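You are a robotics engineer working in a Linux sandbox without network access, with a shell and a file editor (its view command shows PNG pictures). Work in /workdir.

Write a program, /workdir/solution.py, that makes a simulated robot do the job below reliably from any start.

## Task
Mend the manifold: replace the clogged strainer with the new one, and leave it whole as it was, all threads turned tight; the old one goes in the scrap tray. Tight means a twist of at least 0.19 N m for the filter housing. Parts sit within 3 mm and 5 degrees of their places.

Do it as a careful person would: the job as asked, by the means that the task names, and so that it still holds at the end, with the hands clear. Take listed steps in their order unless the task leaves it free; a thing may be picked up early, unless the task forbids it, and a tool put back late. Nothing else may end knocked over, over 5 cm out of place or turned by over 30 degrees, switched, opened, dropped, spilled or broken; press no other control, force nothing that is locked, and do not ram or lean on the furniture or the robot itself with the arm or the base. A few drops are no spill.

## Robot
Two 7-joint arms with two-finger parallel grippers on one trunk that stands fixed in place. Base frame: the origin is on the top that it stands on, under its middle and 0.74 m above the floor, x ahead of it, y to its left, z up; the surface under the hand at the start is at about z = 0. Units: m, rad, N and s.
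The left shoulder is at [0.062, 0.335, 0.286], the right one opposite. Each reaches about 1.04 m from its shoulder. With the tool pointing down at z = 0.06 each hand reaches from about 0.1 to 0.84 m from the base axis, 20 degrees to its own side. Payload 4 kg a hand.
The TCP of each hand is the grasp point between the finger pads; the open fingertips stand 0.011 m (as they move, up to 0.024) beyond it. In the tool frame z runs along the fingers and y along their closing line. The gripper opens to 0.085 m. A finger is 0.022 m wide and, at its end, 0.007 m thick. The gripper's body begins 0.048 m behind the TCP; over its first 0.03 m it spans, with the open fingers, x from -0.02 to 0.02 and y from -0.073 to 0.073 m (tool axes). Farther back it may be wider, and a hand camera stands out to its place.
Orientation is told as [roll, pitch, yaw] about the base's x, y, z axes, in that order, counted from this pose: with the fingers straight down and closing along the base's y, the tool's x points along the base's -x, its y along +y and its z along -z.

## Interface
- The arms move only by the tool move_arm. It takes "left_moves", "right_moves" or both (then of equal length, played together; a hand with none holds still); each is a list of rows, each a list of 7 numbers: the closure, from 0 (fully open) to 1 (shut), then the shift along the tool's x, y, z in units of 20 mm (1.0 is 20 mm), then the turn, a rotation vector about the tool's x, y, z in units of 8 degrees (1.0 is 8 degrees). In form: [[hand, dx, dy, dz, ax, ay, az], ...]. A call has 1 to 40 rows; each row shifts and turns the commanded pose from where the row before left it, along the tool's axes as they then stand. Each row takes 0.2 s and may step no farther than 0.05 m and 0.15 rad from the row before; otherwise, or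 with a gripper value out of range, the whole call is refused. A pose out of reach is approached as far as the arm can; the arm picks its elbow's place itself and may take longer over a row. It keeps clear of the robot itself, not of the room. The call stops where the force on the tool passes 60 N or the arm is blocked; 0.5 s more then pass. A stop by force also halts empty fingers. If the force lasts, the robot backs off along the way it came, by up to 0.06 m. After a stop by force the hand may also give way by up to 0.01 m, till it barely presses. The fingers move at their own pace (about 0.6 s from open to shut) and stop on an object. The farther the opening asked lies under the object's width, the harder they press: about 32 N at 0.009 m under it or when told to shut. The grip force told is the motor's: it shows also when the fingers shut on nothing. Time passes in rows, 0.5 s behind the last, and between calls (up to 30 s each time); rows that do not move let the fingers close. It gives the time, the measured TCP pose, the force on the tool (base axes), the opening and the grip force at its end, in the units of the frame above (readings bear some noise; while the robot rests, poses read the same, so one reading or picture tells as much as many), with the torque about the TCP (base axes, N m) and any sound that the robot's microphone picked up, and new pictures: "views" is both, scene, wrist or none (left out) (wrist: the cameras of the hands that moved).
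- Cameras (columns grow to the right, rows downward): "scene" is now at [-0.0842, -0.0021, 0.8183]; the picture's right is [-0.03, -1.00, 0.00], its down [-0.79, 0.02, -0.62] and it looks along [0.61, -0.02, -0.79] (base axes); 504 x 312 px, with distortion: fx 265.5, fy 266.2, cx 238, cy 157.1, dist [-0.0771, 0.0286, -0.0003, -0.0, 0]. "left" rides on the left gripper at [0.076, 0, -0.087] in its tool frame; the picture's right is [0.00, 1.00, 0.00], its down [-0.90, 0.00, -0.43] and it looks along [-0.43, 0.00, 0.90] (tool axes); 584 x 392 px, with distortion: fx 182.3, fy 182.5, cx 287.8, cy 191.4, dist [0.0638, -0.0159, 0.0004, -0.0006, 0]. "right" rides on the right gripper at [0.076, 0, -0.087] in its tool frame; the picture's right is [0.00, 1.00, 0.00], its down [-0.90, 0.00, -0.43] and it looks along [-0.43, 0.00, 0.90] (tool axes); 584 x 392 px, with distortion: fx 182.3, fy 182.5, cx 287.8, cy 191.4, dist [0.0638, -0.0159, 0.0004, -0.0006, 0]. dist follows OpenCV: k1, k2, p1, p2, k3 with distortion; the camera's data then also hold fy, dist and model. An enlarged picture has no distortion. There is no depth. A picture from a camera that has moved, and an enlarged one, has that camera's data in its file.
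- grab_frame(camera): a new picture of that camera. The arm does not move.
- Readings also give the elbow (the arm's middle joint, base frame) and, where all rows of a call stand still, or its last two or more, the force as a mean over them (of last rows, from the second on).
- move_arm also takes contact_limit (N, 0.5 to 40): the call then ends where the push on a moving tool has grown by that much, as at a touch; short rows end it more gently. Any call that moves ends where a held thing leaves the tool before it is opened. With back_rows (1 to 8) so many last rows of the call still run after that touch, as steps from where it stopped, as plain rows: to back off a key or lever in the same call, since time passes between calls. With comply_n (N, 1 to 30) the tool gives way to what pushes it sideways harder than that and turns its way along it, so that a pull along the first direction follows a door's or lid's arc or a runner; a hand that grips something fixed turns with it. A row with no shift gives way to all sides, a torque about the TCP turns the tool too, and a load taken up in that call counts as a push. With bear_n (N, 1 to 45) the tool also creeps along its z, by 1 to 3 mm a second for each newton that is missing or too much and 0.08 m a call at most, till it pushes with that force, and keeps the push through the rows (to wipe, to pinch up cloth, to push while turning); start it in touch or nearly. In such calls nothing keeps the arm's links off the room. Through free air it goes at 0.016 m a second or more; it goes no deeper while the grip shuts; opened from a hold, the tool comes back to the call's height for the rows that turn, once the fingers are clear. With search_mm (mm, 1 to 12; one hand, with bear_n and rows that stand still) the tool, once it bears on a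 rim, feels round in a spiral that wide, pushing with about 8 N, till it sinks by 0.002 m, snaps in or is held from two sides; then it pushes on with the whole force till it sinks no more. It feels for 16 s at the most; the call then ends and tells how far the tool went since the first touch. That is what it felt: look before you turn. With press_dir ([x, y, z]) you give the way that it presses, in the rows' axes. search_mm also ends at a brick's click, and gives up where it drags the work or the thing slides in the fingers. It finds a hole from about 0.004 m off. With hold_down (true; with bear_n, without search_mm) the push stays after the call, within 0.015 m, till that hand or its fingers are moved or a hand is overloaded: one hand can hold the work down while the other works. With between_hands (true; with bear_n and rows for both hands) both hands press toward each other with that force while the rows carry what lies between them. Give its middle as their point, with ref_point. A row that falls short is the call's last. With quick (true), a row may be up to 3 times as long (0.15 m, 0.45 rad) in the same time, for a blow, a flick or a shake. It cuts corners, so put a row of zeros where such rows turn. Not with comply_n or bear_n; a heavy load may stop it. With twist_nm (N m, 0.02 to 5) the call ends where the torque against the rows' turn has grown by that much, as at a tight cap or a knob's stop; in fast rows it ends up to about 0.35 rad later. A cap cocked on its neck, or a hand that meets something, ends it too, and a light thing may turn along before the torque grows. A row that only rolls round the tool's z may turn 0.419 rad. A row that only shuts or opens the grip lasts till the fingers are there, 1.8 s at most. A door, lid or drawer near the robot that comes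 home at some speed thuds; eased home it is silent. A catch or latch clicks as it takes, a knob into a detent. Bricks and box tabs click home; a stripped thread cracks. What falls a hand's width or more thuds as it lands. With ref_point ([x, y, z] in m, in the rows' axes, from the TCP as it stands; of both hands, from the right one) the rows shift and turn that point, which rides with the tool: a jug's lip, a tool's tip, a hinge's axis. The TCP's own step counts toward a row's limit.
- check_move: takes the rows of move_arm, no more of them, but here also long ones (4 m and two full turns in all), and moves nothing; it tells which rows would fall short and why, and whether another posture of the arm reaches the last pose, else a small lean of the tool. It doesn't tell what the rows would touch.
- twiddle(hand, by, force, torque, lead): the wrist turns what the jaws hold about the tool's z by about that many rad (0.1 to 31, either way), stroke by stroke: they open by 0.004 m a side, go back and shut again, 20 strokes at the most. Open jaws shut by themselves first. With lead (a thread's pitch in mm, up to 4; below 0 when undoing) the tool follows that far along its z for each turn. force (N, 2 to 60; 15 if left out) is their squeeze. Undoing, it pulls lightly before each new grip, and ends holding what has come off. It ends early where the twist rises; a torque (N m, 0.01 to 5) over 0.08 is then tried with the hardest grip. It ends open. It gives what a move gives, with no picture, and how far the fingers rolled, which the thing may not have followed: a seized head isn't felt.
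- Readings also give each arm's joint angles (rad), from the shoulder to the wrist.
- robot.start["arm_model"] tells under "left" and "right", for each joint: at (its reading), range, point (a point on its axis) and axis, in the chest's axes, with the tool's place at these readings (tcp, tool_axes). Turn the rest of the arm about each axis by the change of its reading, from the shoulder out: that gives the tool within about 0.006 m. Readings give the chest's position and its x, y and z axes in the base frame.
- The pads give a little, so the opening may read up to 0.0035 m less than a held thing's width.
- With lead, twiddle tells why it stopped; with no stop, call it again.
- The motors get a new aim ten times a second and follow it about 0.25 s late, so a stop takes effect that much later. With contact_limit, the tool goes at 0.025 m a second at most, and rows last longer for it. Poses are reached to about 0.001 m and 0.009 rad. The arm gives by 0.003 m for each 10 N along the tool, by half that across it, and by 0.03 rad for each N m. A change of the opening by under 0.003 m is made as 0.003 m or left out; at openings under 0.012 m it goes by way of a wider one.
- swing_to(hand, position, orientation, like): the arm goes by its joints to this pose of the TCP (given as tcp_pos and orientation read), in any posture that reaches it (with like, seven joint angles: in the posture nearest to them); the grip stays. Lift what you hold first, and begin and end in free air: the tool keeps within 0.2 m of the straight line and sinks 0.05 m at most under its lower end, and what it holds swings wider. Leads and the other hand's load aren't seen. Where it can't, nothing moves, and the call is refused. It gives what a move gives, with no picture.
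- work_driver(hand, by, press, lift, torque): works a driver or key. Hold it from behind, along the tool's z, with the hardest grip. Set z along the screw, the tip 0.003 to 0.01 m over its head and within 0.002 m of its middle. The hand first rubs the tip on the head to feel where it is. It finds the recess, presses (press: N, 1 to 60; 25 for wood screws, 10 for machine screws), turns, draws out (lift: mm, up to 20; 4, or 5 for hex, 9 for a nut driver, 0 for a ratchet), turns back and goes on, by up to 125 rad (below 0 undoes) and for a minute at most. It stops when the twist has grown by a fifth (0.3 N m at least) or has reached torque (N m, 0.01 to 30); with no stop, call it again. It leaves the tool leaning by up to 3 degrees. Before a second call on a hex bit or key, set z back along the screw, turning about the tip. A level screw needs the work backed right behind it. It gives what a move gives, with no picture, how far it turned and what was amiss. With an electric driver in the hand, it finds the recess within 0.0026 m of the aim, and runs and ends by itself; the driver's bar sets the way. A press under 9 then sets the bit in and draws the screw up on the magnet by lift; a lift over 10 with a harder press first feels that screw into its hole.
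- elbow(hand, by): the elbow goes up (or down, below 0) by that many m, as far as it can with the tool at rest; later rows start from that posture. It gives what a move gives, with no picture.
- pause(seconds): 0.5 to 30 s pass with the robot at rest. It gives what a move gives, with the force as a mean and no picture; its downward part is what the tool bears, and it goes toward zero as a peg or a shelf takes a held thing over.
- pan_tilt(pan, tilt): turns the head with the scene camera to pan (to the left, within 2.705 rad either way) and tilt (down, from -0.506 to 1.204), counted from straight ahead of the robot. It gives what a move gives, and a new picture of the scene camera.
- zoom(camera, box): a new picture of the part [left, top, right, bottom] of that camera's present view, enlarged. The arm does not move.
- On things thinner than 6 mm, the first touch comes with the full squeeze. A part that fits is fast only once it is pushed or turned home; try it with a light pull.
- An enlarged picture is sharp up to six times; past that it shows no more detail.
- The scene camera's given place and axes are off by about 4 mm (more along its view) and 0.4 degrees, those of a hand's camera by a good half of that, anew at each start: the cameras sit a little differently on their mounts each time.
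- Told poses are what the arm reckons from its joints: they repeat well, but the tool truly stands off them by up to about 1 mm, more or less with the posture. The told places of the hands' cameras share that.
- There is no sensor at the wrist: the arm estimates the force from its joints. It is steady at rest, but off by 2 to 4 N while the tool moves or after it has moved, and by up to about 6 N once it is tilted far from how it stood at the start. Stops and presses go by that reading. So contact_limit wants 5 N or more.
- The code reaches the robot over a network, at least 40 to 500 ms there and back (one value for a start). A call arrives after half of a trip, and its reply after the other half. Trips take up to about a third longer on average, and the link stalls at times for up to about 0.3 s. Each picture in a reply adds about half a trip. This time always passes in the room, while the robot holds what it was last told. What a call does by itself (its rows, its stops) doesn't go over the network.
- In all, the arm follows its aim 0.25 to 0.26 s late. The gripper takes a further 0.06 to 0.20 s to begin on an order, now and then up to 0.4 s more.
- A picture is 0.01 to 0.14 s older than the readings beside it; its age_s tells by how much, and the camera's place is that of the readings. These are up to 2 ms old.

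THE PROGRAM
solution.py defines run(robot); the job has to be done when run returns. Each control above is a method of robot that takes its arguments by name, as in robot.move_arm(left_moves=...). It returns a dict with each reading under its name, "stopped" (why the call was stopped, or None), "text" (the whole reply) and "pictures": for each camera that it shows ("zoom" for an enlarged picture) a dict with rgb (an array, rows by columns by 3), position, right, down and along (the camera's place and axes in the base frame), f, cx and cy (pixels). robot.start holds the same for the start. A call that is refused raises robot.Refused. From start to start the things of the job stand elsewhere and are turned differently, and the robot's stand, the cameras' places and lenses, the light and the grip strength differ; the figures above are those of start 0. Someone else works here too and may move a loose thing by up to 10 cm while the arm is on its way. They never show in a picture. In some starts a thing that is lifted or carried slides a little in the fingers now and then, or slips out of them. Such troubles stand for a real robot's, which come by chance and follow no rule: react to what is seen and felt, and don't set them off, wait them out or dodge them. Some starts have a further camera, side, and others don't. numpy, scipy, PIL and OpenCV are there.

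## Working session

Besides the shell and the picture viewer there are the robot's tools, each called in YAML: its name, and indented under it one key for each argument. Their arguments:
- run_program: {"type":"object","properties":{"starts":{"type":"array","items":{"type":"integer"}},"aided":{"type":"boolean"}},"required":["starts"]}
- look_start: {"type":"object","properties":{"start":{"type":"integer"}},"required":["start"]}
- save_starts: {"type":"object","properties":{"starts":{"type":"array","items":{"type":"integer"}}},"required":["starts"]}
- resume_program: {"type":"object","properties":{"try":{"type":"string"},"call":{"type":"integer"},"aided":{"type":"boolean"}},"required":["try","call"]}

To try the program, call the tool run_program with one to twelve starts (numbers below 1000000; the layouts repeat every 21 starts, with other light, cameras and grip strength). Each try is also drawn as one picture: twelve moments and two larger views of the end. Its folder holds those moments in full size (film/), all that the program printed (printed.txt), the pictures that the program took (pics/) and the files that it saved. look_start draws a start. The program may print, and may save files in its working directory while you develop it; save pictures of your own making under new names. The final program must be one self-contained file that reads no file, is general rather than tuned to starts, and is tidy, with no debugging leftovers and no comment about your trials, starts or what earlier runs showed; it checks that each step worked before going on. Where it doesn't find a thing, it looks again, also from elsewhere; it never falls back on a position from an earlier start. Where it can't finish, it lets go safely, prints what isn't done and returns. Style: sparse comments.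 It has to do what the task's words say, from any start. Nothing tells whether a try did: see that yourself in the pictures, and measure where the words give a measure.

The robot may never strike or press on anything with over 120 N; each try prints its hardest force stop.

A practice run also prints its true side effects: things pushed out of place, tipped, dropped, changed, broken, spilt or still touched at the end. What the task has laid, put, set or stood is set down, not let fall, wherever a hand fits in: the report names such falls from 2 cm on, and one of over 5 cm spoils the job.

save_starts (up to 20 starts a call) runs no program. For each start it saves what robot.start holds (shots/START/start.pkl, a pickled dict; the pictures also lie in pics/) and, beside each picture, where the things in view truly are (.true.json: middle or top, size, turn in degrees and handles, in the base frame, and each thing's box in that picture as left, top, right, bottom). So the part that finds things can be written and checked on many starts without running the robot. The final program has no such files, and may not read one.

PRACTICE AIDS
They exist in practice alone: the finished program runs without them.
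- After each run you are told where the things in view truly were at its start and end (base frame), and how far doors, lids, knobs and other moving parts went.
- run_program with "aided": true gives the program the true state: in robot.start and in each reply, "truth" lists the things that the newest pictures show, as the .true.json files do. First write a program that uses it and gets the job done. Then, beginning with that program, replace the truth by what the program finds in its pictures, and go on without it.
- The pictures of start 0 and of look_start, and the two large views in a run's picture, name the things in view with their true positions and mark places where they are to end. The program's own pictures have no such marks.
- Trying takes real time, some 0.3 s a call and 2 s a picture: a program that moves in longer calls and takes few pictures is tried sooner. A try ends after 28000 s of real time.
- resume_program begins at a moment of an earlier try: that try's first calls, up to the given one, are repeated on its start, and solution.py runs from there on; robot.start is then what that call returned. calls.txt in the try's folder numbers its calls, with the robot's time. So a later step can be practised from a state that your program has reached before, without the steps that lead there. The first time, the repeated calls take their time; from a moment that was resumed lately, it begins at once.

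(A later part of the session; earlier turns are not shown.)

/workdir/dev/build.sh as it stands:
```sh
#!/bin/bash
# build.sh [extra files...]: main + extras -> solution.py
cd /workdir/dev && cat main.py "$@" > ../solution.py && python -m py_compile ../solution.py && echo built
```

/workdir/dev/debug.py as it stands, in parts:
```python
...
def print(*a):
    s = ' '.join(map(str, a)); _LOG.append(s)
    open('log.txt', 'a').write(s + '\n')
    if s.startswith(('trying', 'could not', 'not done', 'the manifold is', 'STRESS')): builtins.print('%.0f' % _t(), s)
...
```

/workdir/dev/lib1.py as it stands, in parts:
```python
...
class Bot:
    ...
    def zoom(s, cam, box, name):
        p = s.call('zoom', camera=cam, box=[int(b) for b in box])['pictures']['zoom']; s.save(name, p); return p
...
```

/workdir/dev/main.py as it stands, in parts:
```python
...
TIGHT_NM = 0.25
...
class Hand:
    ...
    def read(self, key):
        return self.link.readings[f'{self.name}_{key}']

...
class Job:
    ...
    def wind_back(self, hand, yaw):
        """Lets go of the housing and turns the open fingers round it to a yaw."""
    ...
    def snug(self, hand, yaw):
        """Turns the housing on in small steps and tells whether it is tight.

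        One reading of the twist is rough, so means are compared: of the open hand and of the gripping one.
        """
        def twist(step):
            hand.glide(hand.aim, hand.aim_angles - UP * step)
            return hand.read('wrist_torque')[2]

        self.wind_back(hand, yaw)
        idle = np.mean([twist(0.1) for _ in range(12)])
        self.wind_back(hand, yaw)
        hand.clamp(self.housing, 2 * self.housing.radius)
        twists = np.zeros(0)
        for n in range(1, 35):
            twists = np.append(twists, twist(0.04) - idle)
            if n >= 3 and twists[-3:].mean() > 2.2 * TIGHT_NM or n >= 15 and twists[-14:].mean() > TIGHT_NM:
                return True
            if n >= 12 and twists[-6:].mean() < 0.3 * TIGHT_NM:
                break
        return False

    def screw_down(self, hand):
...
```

run_program:
  starts: [1,2,27,15,0,3,5,7,8,9,11,12]
  aided: true

```text
start 1: the program ran to its end; ended at 917 s after 487 calls; force stops 0; side effects: none; picture: runs/027_start1/film.png
truly, at the start (base frame, m): new strainer middle [0.502, 0.15, 0.046], turned -81.0 degrees; filter housing middle [0.53, 0.0, 0.114], turned 90.0 degrees; manifold scrap top [0.55, -0.24, 0.022], turned 90.0 degrees; leaflet middle [0.183, -0.018, 0.133], turned 88.0 degrees; sprayer manifold middle [0.53, 0.0, 0.082], turned 90.0 degrees; sprayer filter board middle [0.49, 0.0, 0.016], turned 90.0 degrees; scrap tray middle [0.55, -0.24, 0.033], turned 90.0 degrees
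truly, at the end (base frame, m): new strainer middle [0.53, 0.001, 0.108], turned -81.0 degrees; filter housing middle [0.53, 0.0, 0.114], turned -104.0 degrees; clogged strainer middle [0.551, -0.242, 0.05], turned 102.0 degrees; manifold scrap top [0.55, -0.24, 0.022], turned 90.0 degrees; scrap tray middle [0.55, -0.24, 0.033], turned 90.0 degrees; sprayer manifold middle [0.53, 0.0, 0.082], turned 90.0 degrees
0 STRESS plan {'housing': 0.06274014205950795, 'retainer': 0.21275349287755857}
229 STRESS drop housing [528.7   0.5 202.1]
233 trying again: the housing slipped out of the fingers
318 STRESS drop retainer [ 442.8 -172.4  174.2]
323 trying again: the retainer slipped out of the fingers
529 trying again: the housing slipped out of the fingers
917 the manifold is mended

start 2: the program ran to its end; ended at 675 s after 408 calls; force stops 0; side effects: none; picture: runs/027_start2/film.png
truly, at the start (base frame, m): new strainer middle [0.532, 0.249, 0.046], turned 96.0 degrees; filter housing middle [0.53, 0.0, 0.114], turned 90.0 degrees; manifold scrap top [0.55, -0.24, 0.022], turned 90.0 degrees; leaflet middle [0.178, -0.016, 0.133], turned 87.0 degrees; sprayer manifold middle [0.53, 0.0, 0.082], turned 90.0 degrees; sprayer filter board middle [0.49, 0.0, 0.016], turned 90.0 degrees; scrap tray middle [0.55, -0.24, 0.033], turned 90.0 degrees
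truly, at the end (base frame, m): new strainer middle [0.53, 0.001, 0.108], turned 105.0 degrees; filter housing middle [0.53, 0.001, 0.114], turned -96.0 degrees; clogged strainer middle [0.55, -0.242, 0.035], turned -90.0 degrees; manifold scrap top [0.55, -0.24, 0.022], turned 90.0 degrees; scrap tray middle [0.55, -0.24, 0.033], turned 90.0 degrees; sprayer manifold middle [0.53, 0.001, 0.082], turned 90.0 degrees
0 STRESS plan {'new strainer': 0.17804777559119836, 'clogged strainer': 0.17257670453988985}
265 STRESS drop clogged strainer [548.5 -93.5 195. ]
268 trying again: the clogged strainer slipped out of the fingers
334 STRESS drop new strainer [532.3 219.5 193.8]
338 trying again: the new strainer slipped out of the fingers
675 the manifold is mended

start 27: the program ran to its end; ended at 658 s after 376 calls; force stops 0; side effects: manifold worn was dropped, not set down; picture: runs/027_start27/film.png
truly, at the start (base frame, m): new strainer middle [0.504, 0.162, 0.046], turned 5.0 degrees; filter housing middle [0.53, 0.0, 0.114], turned 90.0 degrees; manifold scrap top [0.55, -0.24, 0.022], turned 90.0 degrees; sprayer manifold middle [0.53, 0.0, 0.082], turned 90.0 degrees; leaflet middle [0.196, 0.016, 0.133], turned 91.0 degrees; sprayer filter board middle [0.49, 0.0, 0.016], turned 90.0 degrees; scrap tray middle [0.55, -0.24, 0.033], turned 90.0 degrees
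truly, at the end (base frame, m): new strainer middle [0.53, 0.0, 0.108], turned 12.0 degrees; filter housing middle [0.53, 0.0, 0.114], turned 89.0 degrees; clogged strainer middle [0.55, -0.24, 0.05], turned 91.0 degrees; manifold scrap top [0.55, -0.24, 0.022], turned 90.0 degrees; scrap tray middle [0.55, -0.24, 0.033], turned 90.0 degrees; sprayer manifold middle [0.53, 0.0, 0.082], turned 89.0 degrees
0 STRESS plan {'clogged strainer': 0.27671105329212187, 'new strainer': 0.1618325747378193}
265 STRESS drop clogged strainer [ 568.5 -197.6  193.7]
268 trying again: the clogged strainer slipped out of the fingers
331 STRESS drop new strainer [506.4 148.8 193.5]
335 trying again: the new strainer slipped out of the fingers
393 trying again: the retainer is not where it was
658 the manifold is mended

start 15: the program ran to its end; ended at 737 s after 375 calls; force stops 0; side effects: none; picture: runs/027_start15/film.png
truly, at the start (base frame, m): new strainer middle [0.497, 0.198, 0.046], turned -126.0 degrees; filter housing middle [0.53, 0.0, 0.114], turned 90.0 degrees; manifold scrap top [0.55, -0.24, 0.022], turned 90.0 degrees; leaflet middle [0.195, 0.049, 0.133], turned 90.0 degrees; sprayer manifold middle [0.53, 0.0, 0.082], turned 90.0 degrees; sprayer filter board middle [0.49, 0.0, 0.016], turned 90.0 degrees; scrap tray middle [0.55, -0.24, 0.033], turned 90.0 degrees
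truly, at the end (base frame, m): new strainer middle [0.531, 0.0, 0.108], turned -120.0 degrees; filter housing middle [0.531, 0.0, 0.114], turned -85.0 degrees; clogged strainer middle [0.551, -0.24, 0.05], turned 90.0 degrees; manifold scrap top [0.55, -0.24, 0.022], turned 90.0 degrees; scrap tray middle [0.55, -0.24, 0.033], turned 90.0 degrees; sprayer manifold middle [0.531, 0.0, 0.082], turned 90.0 degrees
0 STRESS plan {'housing': 0.5156629792595386, 'retainer': 0.49890349835249903}
379 trying again: the retainer is not where it was
408 STRESS drop retainer [ 493.4 -106.4  174.3]
412 trying again: the retainer slipped out of the fingers
517 STRESS drop housing [520.7  -3.2 217.5]
521 trying again: the housing slipped out of the fingers
737 the manifold is mended

start 0: the program ran to its end; ended at 824 s after 407 calls; force stops 0; side effects: none; picture: runs/027_start0/film.png
truly, at the start (base frame, m): new strainer middle [0.444, 0.085, 0.046], turned -51.0 degrees; filter housing middle [0.53, 0.0, 0.114], turned 90.0 degrees; manifold scrap top [0.55, -0.24, 0.022], turned 90.0 degrees; scrap tray middle [0.55, -0.24, 0.033], turned 90.0 degrees; sprayer manifold middle [0.53, 0.0, 0.082], turned 90.0 degrees; leaflet middle [0.183, -0.012, 0.133], turned 94.0 degrees; sprayer filter board middle [0.49, 0.0, 0.016], turned 90.0 degrees
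truly, at the end (base frame, m): new strainer middle [0.53, 0.001, 0.108], turned -44.0 degrees; filter housing middle [0.53, 0.001, 0.114], turned -99.0 degrees; clogged strainer middle [0.55, -0.235, 0.035], turned -90.0 degrees; manifold scrap top [0.55, -0.24, 0.022], turned 90.0 degrees; scrap tray middle [0.55, -0.24, 0.033], turned 90.0 degrees; sprayer manifold middle [0.53, 0.001, 0.082], turned 90.0 degrees
0 STRESS plan {'clogged strainer': 0.08121597604593556, 'new strainer': 0.2019782456057567}
312 STRESS drop clogged strainer [530.6  -6.4 193.6]
316 trying again: the clogged strainer slipped out of the fingers
429 STRESS drop new strainer [482.4  46.7 193.6]
434 trying again: the new strainer slipped out of the fingers
824 the manifold is mended

start 3: the program ran to its end; ended at 766 s after 437 calls; force stops 0; side effects: none; picture: runs/027_start3/film.png
truly, at the start (base frame, m): new strainer middle [0.469, 0.193, 0.046], turned 134.0 degrees; filter housing middle [0.53, 0.0, 0.114], turned 90.0 degrees; manifold scrap top [0.55, -0.24, 0.022], turned 90.0 degrees; scrap tray middle [0.55, -0.24, 0.033], turned 90.0 degrees; sprayer manifold middle [0.53, 0.0, 0.082], turned 90.0 degrees; sprayer filter board middle [0.49, 0.0, 0.016], turned 90.0 degrees; leaflet middle [0.168, 0.047, 0.133], turned 92.0 degrees
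truly, at the end (base frame, m): new strainer middle [0.53, -0.001, 0.108], turned 133.0 degrees; filter housing middle [0.53, 0.0, 0.114], turned 90.0 degrees; clogged strainer middle [0.551, -0.245, 0.035], turned 90.0 degrees; manifold scrap top [0.55, -0.243, 0.022], turned 90.0 degrees; scrap tray middle [0.55, -0.243, 0.033], turned 90.0 degrees; sprayer manifold middle [0.53, 0.0, 0.082], turned 90.0 degrees
0 STRESS plan {'housing': 0.23778732705607822, 'clogged strainer': 0.17287540630399692}
262 STRESS drop clogged strainer [550.2 -98.7 193.2]
265 trying again: the clogged strainer slipped out of the fingers
437 STRESS drop housing [401.2 -89.8  66. ]
441 trying again: the housing slipped out of the fingers
766 the manifold is mended

start 5: the program ran to its end; ended at 682 s after 390 calls; force stops 0; side effects: none; picture: runs/027_start5/film.png
truly, at the start (base frame, m): new strainer middle [0.643, 0.199, 0.046], turned 27.0 degrees; filter housing middle [0.53, 0.0, 0.114], turned 90.0 degrees; manifold scrap top [0.55, -0.24, 0.022], turned 90.0 degrees; scrap tray middle [0.55, -0.24, 0.033], turned 90.0 degrees; sprayer manifold middle [0.53, 0.0, 0.082], turned 90.0 degrees; sprayer filter board middle [0.49, 0.0, 0.016], turned 90.0 degrees; leaflet middle [0.177, 0.002, 0.133], turned 90.0 degrees
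truly, at the end (base frame, m): new strainer middle [0.53, -0.001, 0.108], turned 22.0 degrees; filter housing middle [0.53, 0.0, 0.114], turned -96.0 degrees; clogged strainer middle [0.549, -0.239, 0.035], turned 90.0 degrees; manifold scrap top [0.55, -0.24, 0.022], turned 90.0 degrees; scrap tray middle [0.55, -0.24, 0.033], turned 90.0 degrees; sprayer manifold middle [0.53, 0.0, 0.082], turned 90.0 degrees
0 STRESS plan {'clogged strainer': 0.1687836502528987, 'new strainer': 0.21971219324053742}
272 STRESS drop clogged strainer [548.2 -93.8 193.5]
276 trying again: the clogged strainer slipped out of the fingers
345 STRESS drop new strainer [607.3 137.8 193.9]
348 trying again: the new strainer slipped out of the fingers
408 trying again: the retainer is not where it was
682 the manifold is mended

start 7: the program ran to its end; ended at 728 s after 377 calls; force stops 0; side effects: none; picture: runs/027_start7/film.png
truly, at the start (base frame, m): new strainer middle [0.473, 0.12, 0.046], turned 141.0 degrees; filter housing middle [0.53, 0.0, 0.114], turned 90.0 degrees; manifold scrap top [0.55, -0.24, 0.022], turned 90.0 degrees; leaflet middle [0.189, 0.035, 0.133], turned 85.0 degrees; scrap tray middle [0.55, -0.24, 0.033], turned 90.0 degrees; sprayer manifold middle [0.53, 0.0, 0.082], turned 90.0 degrees; sprayer filter board middle [0.49, 0.0, 0.016], turned 90.0 degrees
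truly, at the end (base frame, m): new strainer middle [0.529, 0.0, 0.108], turned 139.0 degrees; filter housing middle [0.53, 0.0, 0.114], turned -101.0 degrees; clogged strainer middle [0.55, -0.24, 0.05], turned 90.0 degrees; manifold scrap top [0.55, -0.24, 0.022], turned 90.0 degrees; scrap tray middle [0.55, -0.24, 0.033], turned 90.0 degrees; sprayer manifold middle [0.53, 0.0, 0.082], turned 90.0 degrees
0 STRESS plan {'retainer': 0.2742015081279081, 'housing': 0.2816806844408617}
390 STRESS drop retainer [ 418.6 -149.2   95.1]
394 trying again: the retainer slipped out of the fingers
469 STRESS drop housing [389.8 -30.7 126.9]
473 trying again: the housing slipped out of the fingers
728 the manifold is mended

start 8: the program ran to its end; ended at 815 s after 377 calls; force stops 0; side effects: none; picture: runs/027_start8/film.png
truly, at the start (base frame, m): new strainer middle [0.592, 0.205, 0.046], turned -34.0 degrees; filter housing middle [0.53, 0.0, 0.114], turned 90.0 degrees; manifold scrap top [0.55, -0.24, 0.022], turned 90.0 degrees; leaflet middle [0.163, -0.008, 0.133], turned 91.0 degrees; sprayer manifold middle [0.53, 0.0, 0.082], turned 90.0 degrees; scrap tray middle [0.55, -0.24, 0.033], turned 90.0 degrees; sprayer filter board middle [0.49, 0.0, 0.016], turned 90.0 degrees
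truly, at the end (base frame, m): new strainer middle [0.53, 0.001, 0.108], turned -39.0 degrees; filter housing middle [0.53, 0.001, 0.114], turned -97.0 degrees; clogged strainer middle [0.55, -0.241, 0.05], turned 90.0 degrees; manifold scrap top [0.55, -0.239, 0.022], turned 90.0 degrees; scrap tray middle [0.55, -0.239, 0.033], turned 90.0 degrees; sprayer manifold middle [0.53, 0.001, 0.082], turned 89.0 degrees
0 STRESS plan {'new strainer': 0.05223577605638284, 'clogged strainer': 0.02234334751861847}
323 STRESS drop clogged strainer [530.3   1.5 141.7]
328 trying again: the clogged strainer slipped out of the fingers
409 STRESS drop new strainer [592.  206.7  97.2]
413 trying again: the new strainer slipped out of the fingers
494 trying again: the retainer is not where it was
815 the manifold is mended

start 9: the program ran to its end; ended at 984 s after 462 calls; force stops 0; side effects: none; picture: runs/027_start9/film.png
truly, at the start (base frame, m): new strainer middle [0.441, 0.106, 0.046], turned -177.0 degrees; filter housing middle [0.53, 0.0, 0.114], turned 90.0 degrees; manifold scrap top [0.55, -0.24, 0.022], turned 90.0 degrees; scrap tray middle [0.55, -0.24, 0.033], turned 90.0 degrees; sprayer manifold middle [0.53, 0.0, 0.082], turned 90.0 degrees; leaflet middle [0.198, 0.046, 0.133], turned 90.0 degrees; sprayer filter board middle [0.49, 0.0, 0.016], turned 90.0 degrees
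truly, at the end (base frame, m): new strainer middle [0.53, 0.001, 0.108], turned 31.0 degrees; filter housing middle [0.53, 0.001, 0.114], turned -69.0 degrees; clogged strainer middle [0.55, -0.24, 0.05], turned 90.0 degrees; manifold scrap top [0.55, -0.24, 0.022], turned 90.0 degrees; scrap tray middle [0.55, -0.24, 0.033], turned 90.0 degrees; sprayer manifold middle [0.53, 0.001, 0.082], turned 90.0 degrees
0 STRESS plan {'new strainer': 0.18928884347860916, 'housing': 0.12131835082490212}
233 STRESS drop housing [492.  -13.5 221.5]
238 trying again: the housing slipped out of the fingers
500 STRESS drop new strainer [466.4  76.7 194.5]
505 trying again: the new strainer slipped out of the fingers
984 the manifold is mended

start 11: the program ran to its end; ended at 716 s after 357 calls; force stops 0; side effects: none; picture: runs/027_start11/film.png
truly, at the start (base frame, m): new strainer middle [0.432, 0.083, 0.046], turned -34.0 degrees; filter housing middle [0.53, 0.0, 0.114], turned 90.0 degrees; manifold scrap top [0.55, -0.24, 0.022], turned 90.0 degrees; scrap tray middle [0.55, -0.24, 0.033], turned 90.0 degrees; sprayer manifold middle [0.53, 0.0, 0.082], turned 90.0 degrees; leaflet middle [0.186, -0.045, 0.133], turned 86.0 degrees; sprayer filter board middle [0.49, 0.0, 0.016], turned 90.0 degrees
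truly, at the end (base frame, m): new strainer middle [0.531, 0.001, 0.108], turned -34.0 degrees; filter housing middle [0.531, 0.001, 0.114], turned 93.0 degrees; clogged strainer middle [0.55, -0.24, 0.05], turned 90.0 degrees; manifold scrap top [0.551, -0.239, 0.022], turned 90.0 degrees; scrap tray middle [0.551, -0.239, 0.033], turned 90.0 degrees; sprayer manifold middle [0.531, 0.001, 0.082], turned 90.0 degrees
0 STRESS plan {'retainer': 0.520890843385227, 'housing': 0.44721820509246996}
392 STRESS drop retainer [ 468.4 -124.1  174.7]
396 trying again: the retainer slipped out of the fingers
485 STRESS drop housing [443.1 -60.1 218.9]
490 trying again: the housing slipped out of the fingers
716 the manifold is mended

start 12: the program ran to its end; ended at 764 s after 367 calls; force stops 0; side effects: none; picture: runs/027_start12/film.png
truly, at the start (base frame, m): new strainer middle [0.649, 0.138, 0.046], turned -123.0 degrees; filter housing middle [0.53, 0.0, 0.114], turned 90.0 degrees; manifold scrap top [0.55, -0.24, 0.022], turned 90.0 degrees; leaflet middle [0.182, 0.019, 0.133], turned 87.0 degrees; scrap tray middle [0.55, -0.24, 0.033], turned 90.0 degrees; sprayer manifold middle [0.53, 0.0, 0.082], turned 90.0 degrees; sprayer filter board middle [0.49, 0.0, 0.016], turned 90.0 degrees
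truly, at the end (base frame, m): new strainer middle [0.53, 0.001, 0.108], turned -140.0 degrees; filter housing middle [0.53, 0.0, 0.114], turned -96.0 degrees; clogged strainer middle [0.551, -0.241, 0.05], turned 104.0 degrees; manifold scrap top [0.55, -0.24, 0.022], turned 90.0 degrees; scrap tray middle [0.55, -0.24, 0.033], turned 90.0 degrees; sprayer manifold middle [0.53, 0.0, 0.082], turned 90.0 degrees
0 STRESS plan {'retainer': 0.3694813324853462, 'new strainer': 0.22346116780859462}
363 STRESS drop new strainer [600.3  80.9 193.4]
367 trying again: the new strainer slipped out of the fingers
451 STRESS drop retainer [ 420.  -199.7  148.3]
455 trying again: the retainer slipped out of the fingers
764 the manifold is mended
```

```bash
cd /workdir; dev/build.sh; cmp solution.py dev/main.py && echo same; grep -n "open(\|imwrite\|truth\|STRESS\|pickle\|print(" solution.py; sed -n '/^def any_pose/,/^# ---/p' solution.py; sed -n '/    def scrap/,/    def in_tray/p' solution.py
```

```text
built
same
1272:                print(f'trying again: {mishap}')
1287:                print(f'done: {name}')
1289:                print(f'could not {name}: {reason}')
1300:        print('not done: ' + '; '.join(undone) if undone else 'the manifold is mended')
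def any_pose(views, patches, part):
    """Tries the part in all attitudes where the lines of sight to its patches meet."""
    across = [np.eye(3) - np.outer(*[unit(patch[0] - view.place)] * 2) for view, patch in zip(views, patches)]
    centre = np.linalg.solve(sum(across), sum(a @ view.place for a, view in zip(across, views)))

    def overlap(axis):
        masks = [view.silhouette(centre + part.points @ frame_along(axis).T) & (view.clear > 0) for view in views]
        return sum((mask & patch[2]).sum() / (mask | patch[2]).sum() for mask, patch in zip(masks, patches))

    def best_of(guesses, *earlier):
        fits = [fit_pose(views, part, frame_along(axis * way), place, [0.01] * 3, [0.3, 0.3, 0], frame_along(axis))
                for axis, place in guesses for way in ((1,) if part.reversible else (1, -1))]
        return max(*earlier, *fits, key=lambda fit: fit[2])

    lying = [level_towards(heading) for heading in np.arange(0, 3.1, 0.17)]
    leaning = [np.sin(lean) * level_towards(heading) + np.cos(lean) * UP
               for lean in (0.4, 0.8, 1.2) for heading in np.arange(0, 6.2, 0.52)]
    best = best_of([(UP, centre), (UP, centre - UP * 0.3 * part.half)]
                   + [(axis, centre) for group in (lying, leaning) for axis in sorted(group, key=overlap)[-2:]])
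    if best[2] < 0.8 and part.colour == 'black':
        # A dark patch may have run together with shade or print, and be too long.
        axis = level_towards(heading_of(best[0][:, 2]))
        low = views[0].on_level(views[0].project(best[1])[0], BOARD_Z + part.radius)
        best = best_of([(axis, low + axis * share * part.half) for share in (-1.2, -0.6, 0, 0.6, 1.2)], best)
    return best


# ---------------------------------------------------------------- moving
    def scrap(self, part):
        self.locate(part)
        hand = self.hand_for(self.tray.centre)
        if not hand.reaches(part.centre):
            self.put_aside(self.pick(part), self.tray.centre)
            self.locate(part)
        self.pick(part, self.use(hand))
        standing = part.standing

        def axis():
            # Down in the tray the fingers have room to open only along its length.
            yaw = hand.side * ((hand.side * heading_of(self.tray.axes[:, 0]) + 0.3) % np.pi - 0.3)
            return UP if standing else level_towards(heading_of(part.axis) + yaw - hand.angles[2])

        for _ in range(3):
            before = self.tray.centre
            self.carry(hand, at(before, 0.145) + [0.03, 0, 0], axis())
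            if not self.sight(hand.look(before, 0.17), self.tray, TRAY_RIM_Z):
                raise Mishap('the scrap tray is not where it was')
            if length(self.tray.centre - before) < 0.02:
                break
        self.set_down(hand, self.tray.centre, TRAY_FLOOR_Z, axis())
        if not self.confirm(hand, part):
            self.locate(part)
        if not self.in_tray(part):
            raise Mishap(f'the {part.name} is not in the tray')

    def in_tray(self, part):
```

run_program:
  starts: [20,58,59,60,61,63,64,65,66,67,68,69]

```text
start 20: the program ran to its end; ended at 672 s after 354 calls; force stops 0; side effects: none; picture: runs/028_start20/film.png
truly, at the start (base frame, m): new strainer middle [0.526, 0.105, 0.046], turned 68.0 degrees; filter housing middle [0.53, 0.0, 0.114], turned 90.0 degrees; manifold scrap top [0.55, -0.24, 0.022], turned 90.0 degrees; scrap tray middle [0.55, -0.24, 0.033], turned 90.0 degrees; leaflet middle [0.181, -0.037, 0.133], turned 93.0 degrees; sprayer manifold middle [0.53, 0.0, 0.082], turned 90.0 degrees; sprayer filter board middle [0.49, 0.0, 0.016], turned 90.0 degrees
truly, at the end (base frame, m): new strainer middle [0.531, 0.0, 0.108], turned 67.0 degrees; filter housing middle [0.53, 0.0, 0.115], turned -85.0 degrees; clogged strainer middle [0.551, -0.241, 0.05], turned 90.0 degrees; manifold scrap top [0.55, -0.24, 0.022], turned 90.0 degrees; scrap tray middle [0.55, -0.24, 0.033], turned 90.0 degrees; sprayer manifold middle [0.53, 0.0, 0.082], turned 90.0 degrees
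done: find the parts
done: take off the housing
done: take off the retainer
done: put the clogged strainer in the tray
done: fit the new strainer
done: press the retainer home
done: screw the housing tight
the manifold is mended

start 58: the program ran to its end; ended at 662 s after 399 calls; force stops 0; side effects: none; picture: runs/028_start58/film.png
truly, at the start (base frame, m): new strainer middle [0.519, 0.129, 0.046], turned 23.0 degrees; filter housing middle [0.53, 0.0, 0.114], turned 90.0 degrees; manifold scrap top [0.55, -0.24, 0.022], turned 90.0 degrees; leaflet middle [0.2, 0.027, 0.133], turned 90.0 degrees; sprayer manifold middle [0.53, 0.0, 0.082], turned 90.0 degrees; scrap tray middle [0.55, -0.24, 0.033], turned 90.0 degrees; sprayer filter board middle [0.49, 0.0, 0.016], turned 90.0 degrees
truly, at the end (base frame, m): new strainer middle [0.53, 0.0, 0.108], turned 22.0 degrees; filter housing middle [0.53, 0.0, 0.114], turned -97.0 degrees; clogged strainer middle [0.551, -0.241, 0.05], turned 104.0 degrees; manifold scrap top [0.55, -0.24, 0.022], turned 90.0 degrees; scrap tray middle [0.55, -0.24, 0.033], turned 90.0 degrees; sprayer manifold middle [0.53, 0.0, 0.082], turned 89.0 degrees
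done: find the parts
done: take off the housing
done: take off the retainer
done: put the clogged strainer in the tray
done: fit the new strainer
done: press the retainer home
done: screw the housing tight
the manifold is mended

start 59: the program ran to its end; ended at 655 s after 362 calls; force stops 0; side effects: none; picture: runs/028_start59/film.png
truly, at the start (base frame, m): new strainer middle [0.621, 0.177, 0.046], turned 135.0 degrees; filter housing middle [0.53, 0.0, 0.114], turned 90.0 degrees; manifold scrap top [0.55, -0.24, 0.022], turned 90.0 degrees; leaflet middle [0.18, 0.007, 0.133], turned 95.0 degrees; sprayer manifold middle [0.53, 0.0, 0.082], turned 90.0 degrees; sprayer filter board middle [0.49, 0.0, 0.016], turned 90.0 degrees; scrap tray middle [0.55, -0.24, 0.033], turned 90.0 degrees
truly, at the end (base frame, m): new strainer middle [0.531, 0.001, 0.108], turned 135.0 degrees; filter housing middle [0.53, 0.0, 0.114], turned -96.0 degrees; clogged strainer middle [0.55, -0.241, 0.05], turned 90.0 degrees; manifold scrap top [0.55, -0.24, 0.022], turned 90.0 degrees; scrap tray middle [0.55, -0.24, 0.033], turned 90.0 degrees; sprayer manifold middle [0.53, 0.0, 0.082], turned 90.0 degrees
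done: find the parts
done: take off the housing
done: take off the retainer
done: put the clogged strainer in the tray
done: fit the new strainer
done: press the retainer home
done: screw the housing tight
the manifold is mended

start 60: the program ran to its end; ended at 570 s after 313 calls; force stops 0; side effects: none; picture: runs/028_start60/film.png
truly, at the start (base frame, m): new strainer middle [0.526, 0.228, 0.046], turned 179.0 degrees; filter housing middle [0.53, 0.0, 0.114], turned 90.0 degrees; manifold scrap top [0.55, -0.24, 0.022], turned 90.0 degrees; sprayer manifold middle [0.53, 0.0, 0.082], turned 90.0 degrees; scrap tray middle [0.55, -0.24, 0.033], turned 90.0 degrees; sprayer filter board middle [0.49, 0.0, 0.016], turned 90.0 degrees; leaflet middle [0.179, -0.051, 0.133], turned 95.0 degrees
truly, at the end (base frame, m): new strainer middle [0.53, 0.0, 0.108], turned 178.0 degrees; filter housing middle [0.53, 0.0, 0.114], turned -96.0 degrees; clogged strainer middle [0.55, -0.241, 0.05], turned 90.0 degrees; manifold scrap top [0.55, -0.24, 0.022], turned 90.0 degrees; scrap tray middle [0.55, -0.24, 0.033], turned 90.0 degrees; sprayer manifold middle [0.53, 0.0, 0.082], turned 90.0 degrees
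done: find the parts
done: take off the housing
done: take off the retainer
done: put the clogged strainer in the tray
done: fit the new strainer
done: press the retainer home
done: screw the housing tight
the manifold is mended

start 61: the program ran to its end; ended at 795 s after 448 calls; force stops 0; side effects: none; picture: runs/028_start61/film.png
truly, at the start (base frame, m): new strainer middle [0.45, 0.134, 0.046], turned -99.0 degrees; filter housing middle [0.53, 0.0, 0.114], turned 90.0 degrees; manifold scrap top [0.55, -0.24, 0.022], turned 90.0 degrees; scrap tray middle [0.55, -0.24, 0.033], turned 90.0 degrees; sprayer manifold middle [0.53, 0.0, 0.082], turned 90.0 degrees; leaflet middle [0.156, 0.05, 0.133], turned 90.0 degrees; sprayer filter board middle [0.49, 0.0, 0.016], turned 90.0 degrees
truly, at the end (base frame, m): new strainer middle [0.53, 0.001, 0.108], turned -100.0 degrees; filter housing middle [0.53, 0.001, 0.114], turned -97.0 degrees; clogged strainer middle [0.55, -0.241, 0.05], turned 90.0 degrees; manifold scrap top [0.55, -0.24, 0.022], turned 90.0 degrees; scrap tray middle [0.55, -0.24, 0.033], turned 90.0 degrees; sprayer manifold middle [0.53, 0.001, 0.082], turned 90.0 degrees
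done: find the parts
done: take off the housing
done: take off the retainer
done: put the clogged strainer in the tray
done: fit the new strainer
done: press the retainer home
done: screw the housing tight
the manifold is mended

start 63: the program ran to its end; ended at 701 s after 327 calls; force stops 0; side effects: none; picture: runs/028_start63/film.png
truly, at the start (base frame, m): new strainer middle [0.444, 0.085, 0.046], turned -51.0 degrees; filter housing middle [0.53, 0.0, 0.114], turned 90.0 degrees; manifold scrap top [0.55, -0.24, 0.022], turned 90.0 degrees; scrap tray middle [0.55, -0.24, 0.033], turned 90.0 degrees; sprayer manifold middle [0.53, 0.0, 0.082], turned 90.0 degrees; sprayer filter board middle [0.49, 0.0, 0.016], turned 90.0 degrees; leaflet middle [0.183, -0.012, 0.133], turned 94.0 degrees
truly, at the end (base frame, m): new strainer middle [0.529, 0.0, 0.108], turned -51.0 degrees; filter housing middle [0.53, 0.001, 0.114], turned -97.0 degrees; clogged strainer middle [0.551, -0.24, 0.05], turned 90.0 degrees; manifold scrap top [0.55, -0.24, 0.022], turned 90.0 degrees; scrap tray middle [0.55, -0.24, 0.033], turned 90.0 degrees; sprayer manifold middle [0.53, 0.001, 0.082], turned 90.0 degrees
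done: find the parts
done: take off the housing
done: take off the retainer
done: put the clogged strainer in the tray
done: fit the new strainer
done: press the retainer home
done: screw the housing tight
the manifold is mended

start 64: the program ran to its end; ended at 682 s after 429 calls; force stops 0; side effects: none; picture: runs/028_start64/film.png
truly, at the start (base frame, m): new strainer middle [0.502, 0.15, 0.046], turned -81.0 degrees; filter housing middle [0.53, 0.0, 0.114], turned 90.0 degrees; manifold scrap top [0.55, -0.24, 0.022], turned 90.0 degrees; sprayer manifold middle [0.53, 0.0, 0.082], turned 90.0 degrees; sprayer filter board middle [0.49, 0.0, 0.016], turned 90.0 degrees; leaflet middle [0.183, -0.018, 0.133], turned 88.0 degrees; scrap tray middle [0.55, -0.24, 0.033], turned 90.0 degrees
truly, at the end (base frame, m): new strainer middle [0.53, 0.0, 0.108], turned -81.0 degrees; filter housing middle [0.531, 0.0, 0.114], turned -96.0 degrees; clogged strainer middle [0.551, -0.242, 0.05], turned 90.0 degrees; manifold scrap top [0.55, -0.24, 0.022], turned 90.0 degrees; scrap tray middle [0.55, -0.24, 0.033], turned 90.0 degrees; sprayer manifold middle [0.531, 0.0, 0.082], turned 90.0 degrees
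done: find the parts
done: take off the housing
done: take off the retainer
done: put the clogged strainer in the tray
done: fit the new strainer
done: press the retainer home
done: screw the housing tight
the manifold is mended

start 65: the program ran to its end; ended at 621 s after 344 calls; force stops 0; side effects: none; picture: runs/028_start65/film.png
truly, at the start (base frame, m): new strainer middle [0.532, 0.249, 0.046], turned 96.0 degrees; filter housing middle [0.53, 0.0, 0.114], turned 90.0 degrees; manifold scrap top [0.55, -0.24, 0.022], turned 90.0 degrees; scrap tray middle [0.55, -0.24, 0.033], turned 90.0 degrees; sprayer manifold middle [0.53, 0.0, 0.082], turned 90.0 degrees; sprayer filter board middle [0.49, 0.0, 0.016], turned 90.0 degrees; leaflet middle [0.178, -0.016, 0.133], turned 87.0 degrees
truly, at the end (base frame, m): new strainer middle [0.529, 0.0, 0.108], turned 109.0 degrees; filter housing middle [0.53, 0.0, 0.114], turned -96.0 degrees; clogged strainer middle [0.551, -0.242, 0.05], turned 90.0 degrees; manifold scrap top [0.55, -0.24, 0.022], turned 90.0 degrees; scrap tray middle [0.55, -0.24, 0.033], turned 90.0 degrees; sprayer manifold middle [0.53, 0.0, 0.082], turned 90.0 degrees
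done: find the parts
trying again: the housing slipped out of the fingers
done: take off the housing
done: take off the retainer
done: put the clogged strainer in the tray
done: fit the new strainer
done: press the retainer home
done: screw the housing tight
the manifold is mended

start 66: the program ran to its end; ended at 750 s after 407 calls; force stops 0; side effects: none; picture: runs/028_start66/film.png
truly, at the start (base frame, m): new strainer middle [0.469, 0.193, 0.046], turned 134.0 degrees; filter housing middle [0.53, 0.0, 0.114], turned 90.0 degrees; manifold scrap top [0.55, -0.24, 0.022], turned 90.0 degrees; sprayer manifold middle [0.53, 0.0, 0.082], turned 90.0 degrees; scrap tray middle [0.55, -0.24, 0.033], turned 90.0 degrees; sprayer filter board middle [0.49, 0.0, 0.016], turned 90.0 degrees; leaflet middle [0.168, 0.047, 0.133], turned 92.0 degrees
truly, at the end (base frame, m): new strainer middle [0.53, -0.001, 0.108], turned 134.0 degrees; filter housing middle [0.53, 0.0, 0.114], turned -102.0 degrees; clogged strainer middle [0.55, -0.242, 0.05], turned 90.0 degrees; manifold scrap top [0.55, -0.24, 0.022], turned 90.0 degrees; scrap tray middle [0.55, -0.24, 0.033], turned 90.0 degrees; sprayer manifold middle [0.53, 0.0, 0.082], turned 90.0 degrees
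done: find the parts
done: take off the housing
done: take off the retainer
done: put the clogged strainer in the tray
done: fit the new strainer
done: press the retainer home
done: screw the housing tight
the manifold is mended

start 67: the program ran to its end; ended at 548 s after 317 calls; force stops 0; side effects: none; picture: runs/028_start67/film.png
truly, at the start (base frame, m): new strainer middle [0.515, 0.207, 0.046], turned -92.0 degrees; filter housing middle [0.53, 0.0, 0.114], turned 90.0 degrees; manifold scrap top [0.55, -0.24, 0.022], turned 90.0 degrees; scrap tray middle [0.55, -0.24, 0.033], turned 90.0 degrees; sprayer manifold middle [0.53, 0.0, 0.082], turned 90.0 degrees; sprayer filter board middle [0.49, 0.0, 0.016], turned 90.0 degrees; leaflet middle [0.188, 0.006, 0.133], turned 86.0 degrees
truly, at the end (base frame, m): new strainer middle [0.529, -0.001, 0.108], turned -92.0 degrees; filter housing middle [0.53, 0.0, 0.114], turned 90.0 degrees; clogged strainer middle [0.55, -0.242, 0.05], turned 90.0 degrees; manifold scrap top [0.55, -0.24, 0.022], turned 90.0 degrees; scrap tray middle [0.55, -0.24, 0.033], turned 90.0 degrees; sprayer manifold middle [0.53, 0.0, 0.082], turned 90.0 degrees
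done: find the parts
done: take off the housing
done: take off the retainer
done: put the clogged strainer in the tray
done: fit the new strainer
done: press the retainer home
done: screw the housing tight
the manifold is mended

start 68: the program ran to its end; ended at 599 s after 331 calls; force stops 0; side effects: none; picture: runs/028_start68/film.png
truly, at the start (base frame, m): new strainer middle [0.643, 0.199, 0.046], turned 27.0 degrees; filter housing middle [0.53, 0.0, 0.114], turned 90.0 degrees; manifold scrap top [0.55, -0.24, 0.022], turned 90.0 degrees; leaflet middle [0.177, 0.002, 0.133], turned 90.0 degrees; sprayer manifold middle [0.53, 0.0, 0.082], turned 90.0 degrees; sprayer filter board middle [0.49, 0.0, 0.016], turned 90.0 degrees; scrap tray middle [0.55, -0.24, 0.033], turned 90.0 degrees
truly, at the end (base frame, m): new strainer middle [0.53, 0.0, 0.108], turned 26.0 degrees; filter housing middle [0.53, 0.0, 0.114], turned 90.0 degrees; clogged strainer middle [0.552, -0.241, 0.05], turned 90.0 degrees; manifold scrap top [0.55, -0.24, 0.022], turned 90.0 degrees; scrap tray middle [0.55, -0.24, 0.033], turned 90.0 degrees; sprayer manifold middle [0.53, 0.0, 0.082], turned 89.0 degrees
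done: find the parts
done: take off the housing
done: take off the retainer
done: put the clogged strainer in the tray
done: fit the new strainer
done: press the retainer home
done: screw the housing tight
the manifold is mended

start 69: the program ran to its end; ended at 968 s after 532 calls; force stops 0; side effects: none; picture: runs/028_start69/film.png
truly, at the start (base frame, m): new strainer middle [0.504, 0.162, 0.046], turned 5.0 degrees; filter housing middle [0.53, 0.0, 0.114], turned 90.0 degrees; manifold scrap top [0.55, -0.24, 0.022], turned 90.0 degrees; sprayer manifold middle [0.53, 0.0, 0.082], turned 90.0 degrees; sprayer filter board middle [0.49, 0.0, 0.016], turned 90.0 degrees; leaflet middle [0.196, 0.016, 0.133], turned 91.0 degrees; scrap tray middle [0.55, -0.24, 0.033], turned 90.0 degrees
truly, at the end (base frame, m): new strainer middle [0.53, 0.001, 0.108], turned 4.0 degrees; filter housing middle [0.53, 0.0, 0.114], turned 90.0 degrees; clogged strainer middle [0.552, -0.241, 0.05], turned 105.0 degrees; manifold scrap top [0.55, -0.24, 0.022], turned 90.0 degrees; scrap tray middle [0.55, -0.24, 0.033], turned 90.0 degrees; sprayer manifold middle [0.53, 0.0, 0.082], turned 89.0 degrees
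done: find the parts
done: take off the housing
done: take off the retainer
done: put the clogged strainer in the tray
done: fit the new strainer
done: press the retainer home
done: screw the housing tight
the manifold is mended
```

```bash
cd /workdir; cp solution.py dev/main_v28.py; tail -12 runs/028_start20/calls.txt | tr '\n' ';'; cat > solution.py <<'E'
import numpy as np
def run(robot):
    def yaw():
        r = robot.zoom(camera='right', box=[150, 100, 450, 300])
        return [t for t in r.get('truth') or [] if 'housing' in t['name']]
    def go(c, a):
        return robot.move_arm(right_moves=[[c, 0, 0, 0, 0, 0, a / np.radians(8)], [c, 0, 0, 0, 0, 0, 0]])['right_wrist_torque'][2]
    print(robot.start['right_gripper_width'], robot.start['right_orientation'], yaw())
    robot.move_arm(right_moves=[[0.2, 0, 0, 0, 0, 0, 0]])
    print('idle undo', [go(0.2, -0.08) for i in range(10)])
    print('idle on  ', [go(0.2, 0.08) for i in range(10)])
    robot.move_arm(right_moves=[[1, 0, 0, 0, 0, 0, 0]])
    print('undo', [go(1, -0.04) for i in range(20)])
    print('on  ', [go(1, 0.04) for i in range(20)])
    print('more', [go(1, 0.04) for i in range(10)], yaw())
E
```

```text
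343 653.5 s move_arm;344 654.6 s move_arm;345 655.7 s move_arm;346 657.6 s move_arm;347 658.7 s move_arm;348 659.9 s move_arm;349 661.1 s move_arm;350 663.2 s move_arm;351 664.9 s move_arm;352 668.5 s move_arm;353 668.7 s zoom;354 672.4 s move_arm;
```

resume_program:
  try: "028_start20"
  call: 347
  aided: true

```text
start 20: the program ran to its end; ended at 742 s after 74 calls; force stops 0; side effects: manifold housing is still touched; picture: runs/029_start20/film.png
truly, at the start (base frame, m): new strainer middle [0.526, 0.105, 0.046], turned 68.0 degrees; filter housing middle [0.53, 0.0, 0.114], turned 90.0 degrees; manifold scrap top [0.55, -0.24, 0.022], turned 90.0 degrees; scrap tray middle [0.55, -0.24, 0.033], turned 90.0 degrees; leaflet middle [0.181, -0.037, 0.133], turned 93.0 degrees; sprayer manifold middle [0.53, 0.0, 0.082], turned 90.0 degrees; sprayer filter board middle [0.49, 0.0, 0.016], turned 90.0 degrees
truly, at the end (base frame, m): new strainer middle [0.53, 0.0, 0.108], turned 67.0 degrees; filter housing middle [0.53, 0.0, 0.114], turned -96.0 degrees; clogged strainer middle [0.551, -0.241, 0.05], turned 90.0 degrees; manifold scrap top [0.55, -0.24, 0.022], turned 90.0 degrees; sprayer manifold middle [0.53, 0.0, 0.082], turned 90.0 degrees; sprayer filter board middle [0.49, 0.0, 0.016], turned 90.0 degrees; scrap tray middle [0.55, -0.24, 0.033], turned 90.0 degrees; leaflet middle [0.181, -0.037, 0.133], turned 93.0 degrees
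0.0476 [0.0, 0.0, -1.688] [{'name': 'filter housing', 'centre': [0.53, 0.0, 0.115], 'size': [0.048, 0.048, 0.096], 'yaw': -80.0, 'tilt': 0, 'foot_top_z': [0.067, 0.163]}]
idle undo [0.12, 0.16, 0.11, 0.11, 0.14, 0.1, 0.07, 0.15, 0.15, 0.14]
idle on   [0.08, 0.1, -0.04, 0.02, -0.02, 0.06, -0.03, -0.06, -0.14, -0.01]
undo [-0.18, -0.07, -0.02, -0.02, 0.0, 0.01, 0.06, 0.05, 0.0, 0.04, 0.0, 0.0, 0.02, 0.02, 0.02, 0.06, 0.05, 0.04, 0.02, 0.06]
on   [0.16, 0.18, 0.1, 0.11, 0.07, 0.08, 0.06, 0.04, -0.02, 0.02, 0.06, 0.09, 0.04, 0.08, 0.11, 0.16, 0.17, 0.26, 0.19, 0.22]
more [0.23, 0.32, 0.33, 0.38, 0.35, 0.39, 0.49, 0.41, 0.44, 0.42] [{'name': 'filter housing', 'centre': [0.53, 0.0, 0.114], 'size': [0.048, 0.048, 0.096], 'yaw': -96.0, 'tilt': 0, 'foot_top_z': [0.066, 0.162]}]
```

```bash
cd /workdir; python - <<'E'
p='dev/main.py'; s=open(p).read()
def rep(a,b):
    global s
    assert s.count(a)==1,(s.count(a),a)
    s=s.replace(a,b)
rep('''        """Turns the housing on in small steps and tells whether it is tight.
''','''        """Turns the housing on in small steps, as far as its stop, and tells whether it is tight.
''')
rep('''            return hand.read('wrist_torque')[2]

        self.wind_back(hand, yaw)
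''','''            return hand.read('wrist_torque')[2]

        def turn_on():
            twists.append(twist(0.04) - idle)
            return len(twists) > 2 and np.mean(twists[-2:]) > 2.2 * TIGHT_NM

        self.wind_back(hand, yaw)
''')
rep('''        twists = np.zeros(0)
        for n in range(1, 35):
            twists = np.append(twists, twist(0.04) - idle)
            if n >= 3 and twists[-3:].mean() > 2.2 * TIGHT_NM or n >= 15 and twists[-14:].mean() > TIGHT_NM:
                return True
            if n >= 12 and twists[-6:].mean() < 0.3 * TIGHT_NM:
                break
        return False
''','''        twists = []
        while not turn_on():
            if len(twists) >= 15 and np.mean(twists[-14:]) > TIGHT_NM:
                # A weak grip slides over the ribs rather than feel the stop, so the rest of the way is counted.
                for _ in range(12):
                    if turn_on():
                        break
                break
            if len(twists) >= 34 or len(twists) >= 12 and np.mean(twists[-6:]) < 0.3 * TIGHT_NM:
                return False
        return True
''')
open(p,'w').write(s)
E
sed -n '/    def snug/,/    def screw_down/p' dev/main.py; dev/build.sh debug.py
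```

```text
    def snug(self, hand, yaw):
        """Turns the housing on in small steps, as far as its stop, and tells whether it is tight.

        One reading of the twist is rough, so means are compared: of the open hand and of the gripping one.
        """
        def twist(step):
            hand.glide(hand.aim, hand.aim_angles - UP * step)
            return hand.read('wrist_torque')[2]

        def turn_on():
            twists.append(twist(0.04) - idle)
            return len(twists) > 2 and np.mean(twists[-2:]) > 2.2 * TIGHT_NM

        self.wind_back(hand, yaw)
        idle = np.mean([twist(0.1) for _ in range(12)])
        self.wind_back(hand, yaw)
        hand.clamp(self.housing, 2 * self.housing.radius)
        twists = []
        while not turn_on():
            if len(twists) >= 15 and np.mean(twists[-14:]) > TIGHT_NM:
                # A weak grip slides over the ribs rather than feel the stop, so the rest of the way is counted.
                for _ in range(12):
                    if turn_on():
                        break
                break
            if len(twists) >= 34 or len(twists) >= 12 and np.mean(twists[-6:]) < 0.3 * TIGHT_NM:
                return False
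        return True

    def screw_down(self, hand):
built
```

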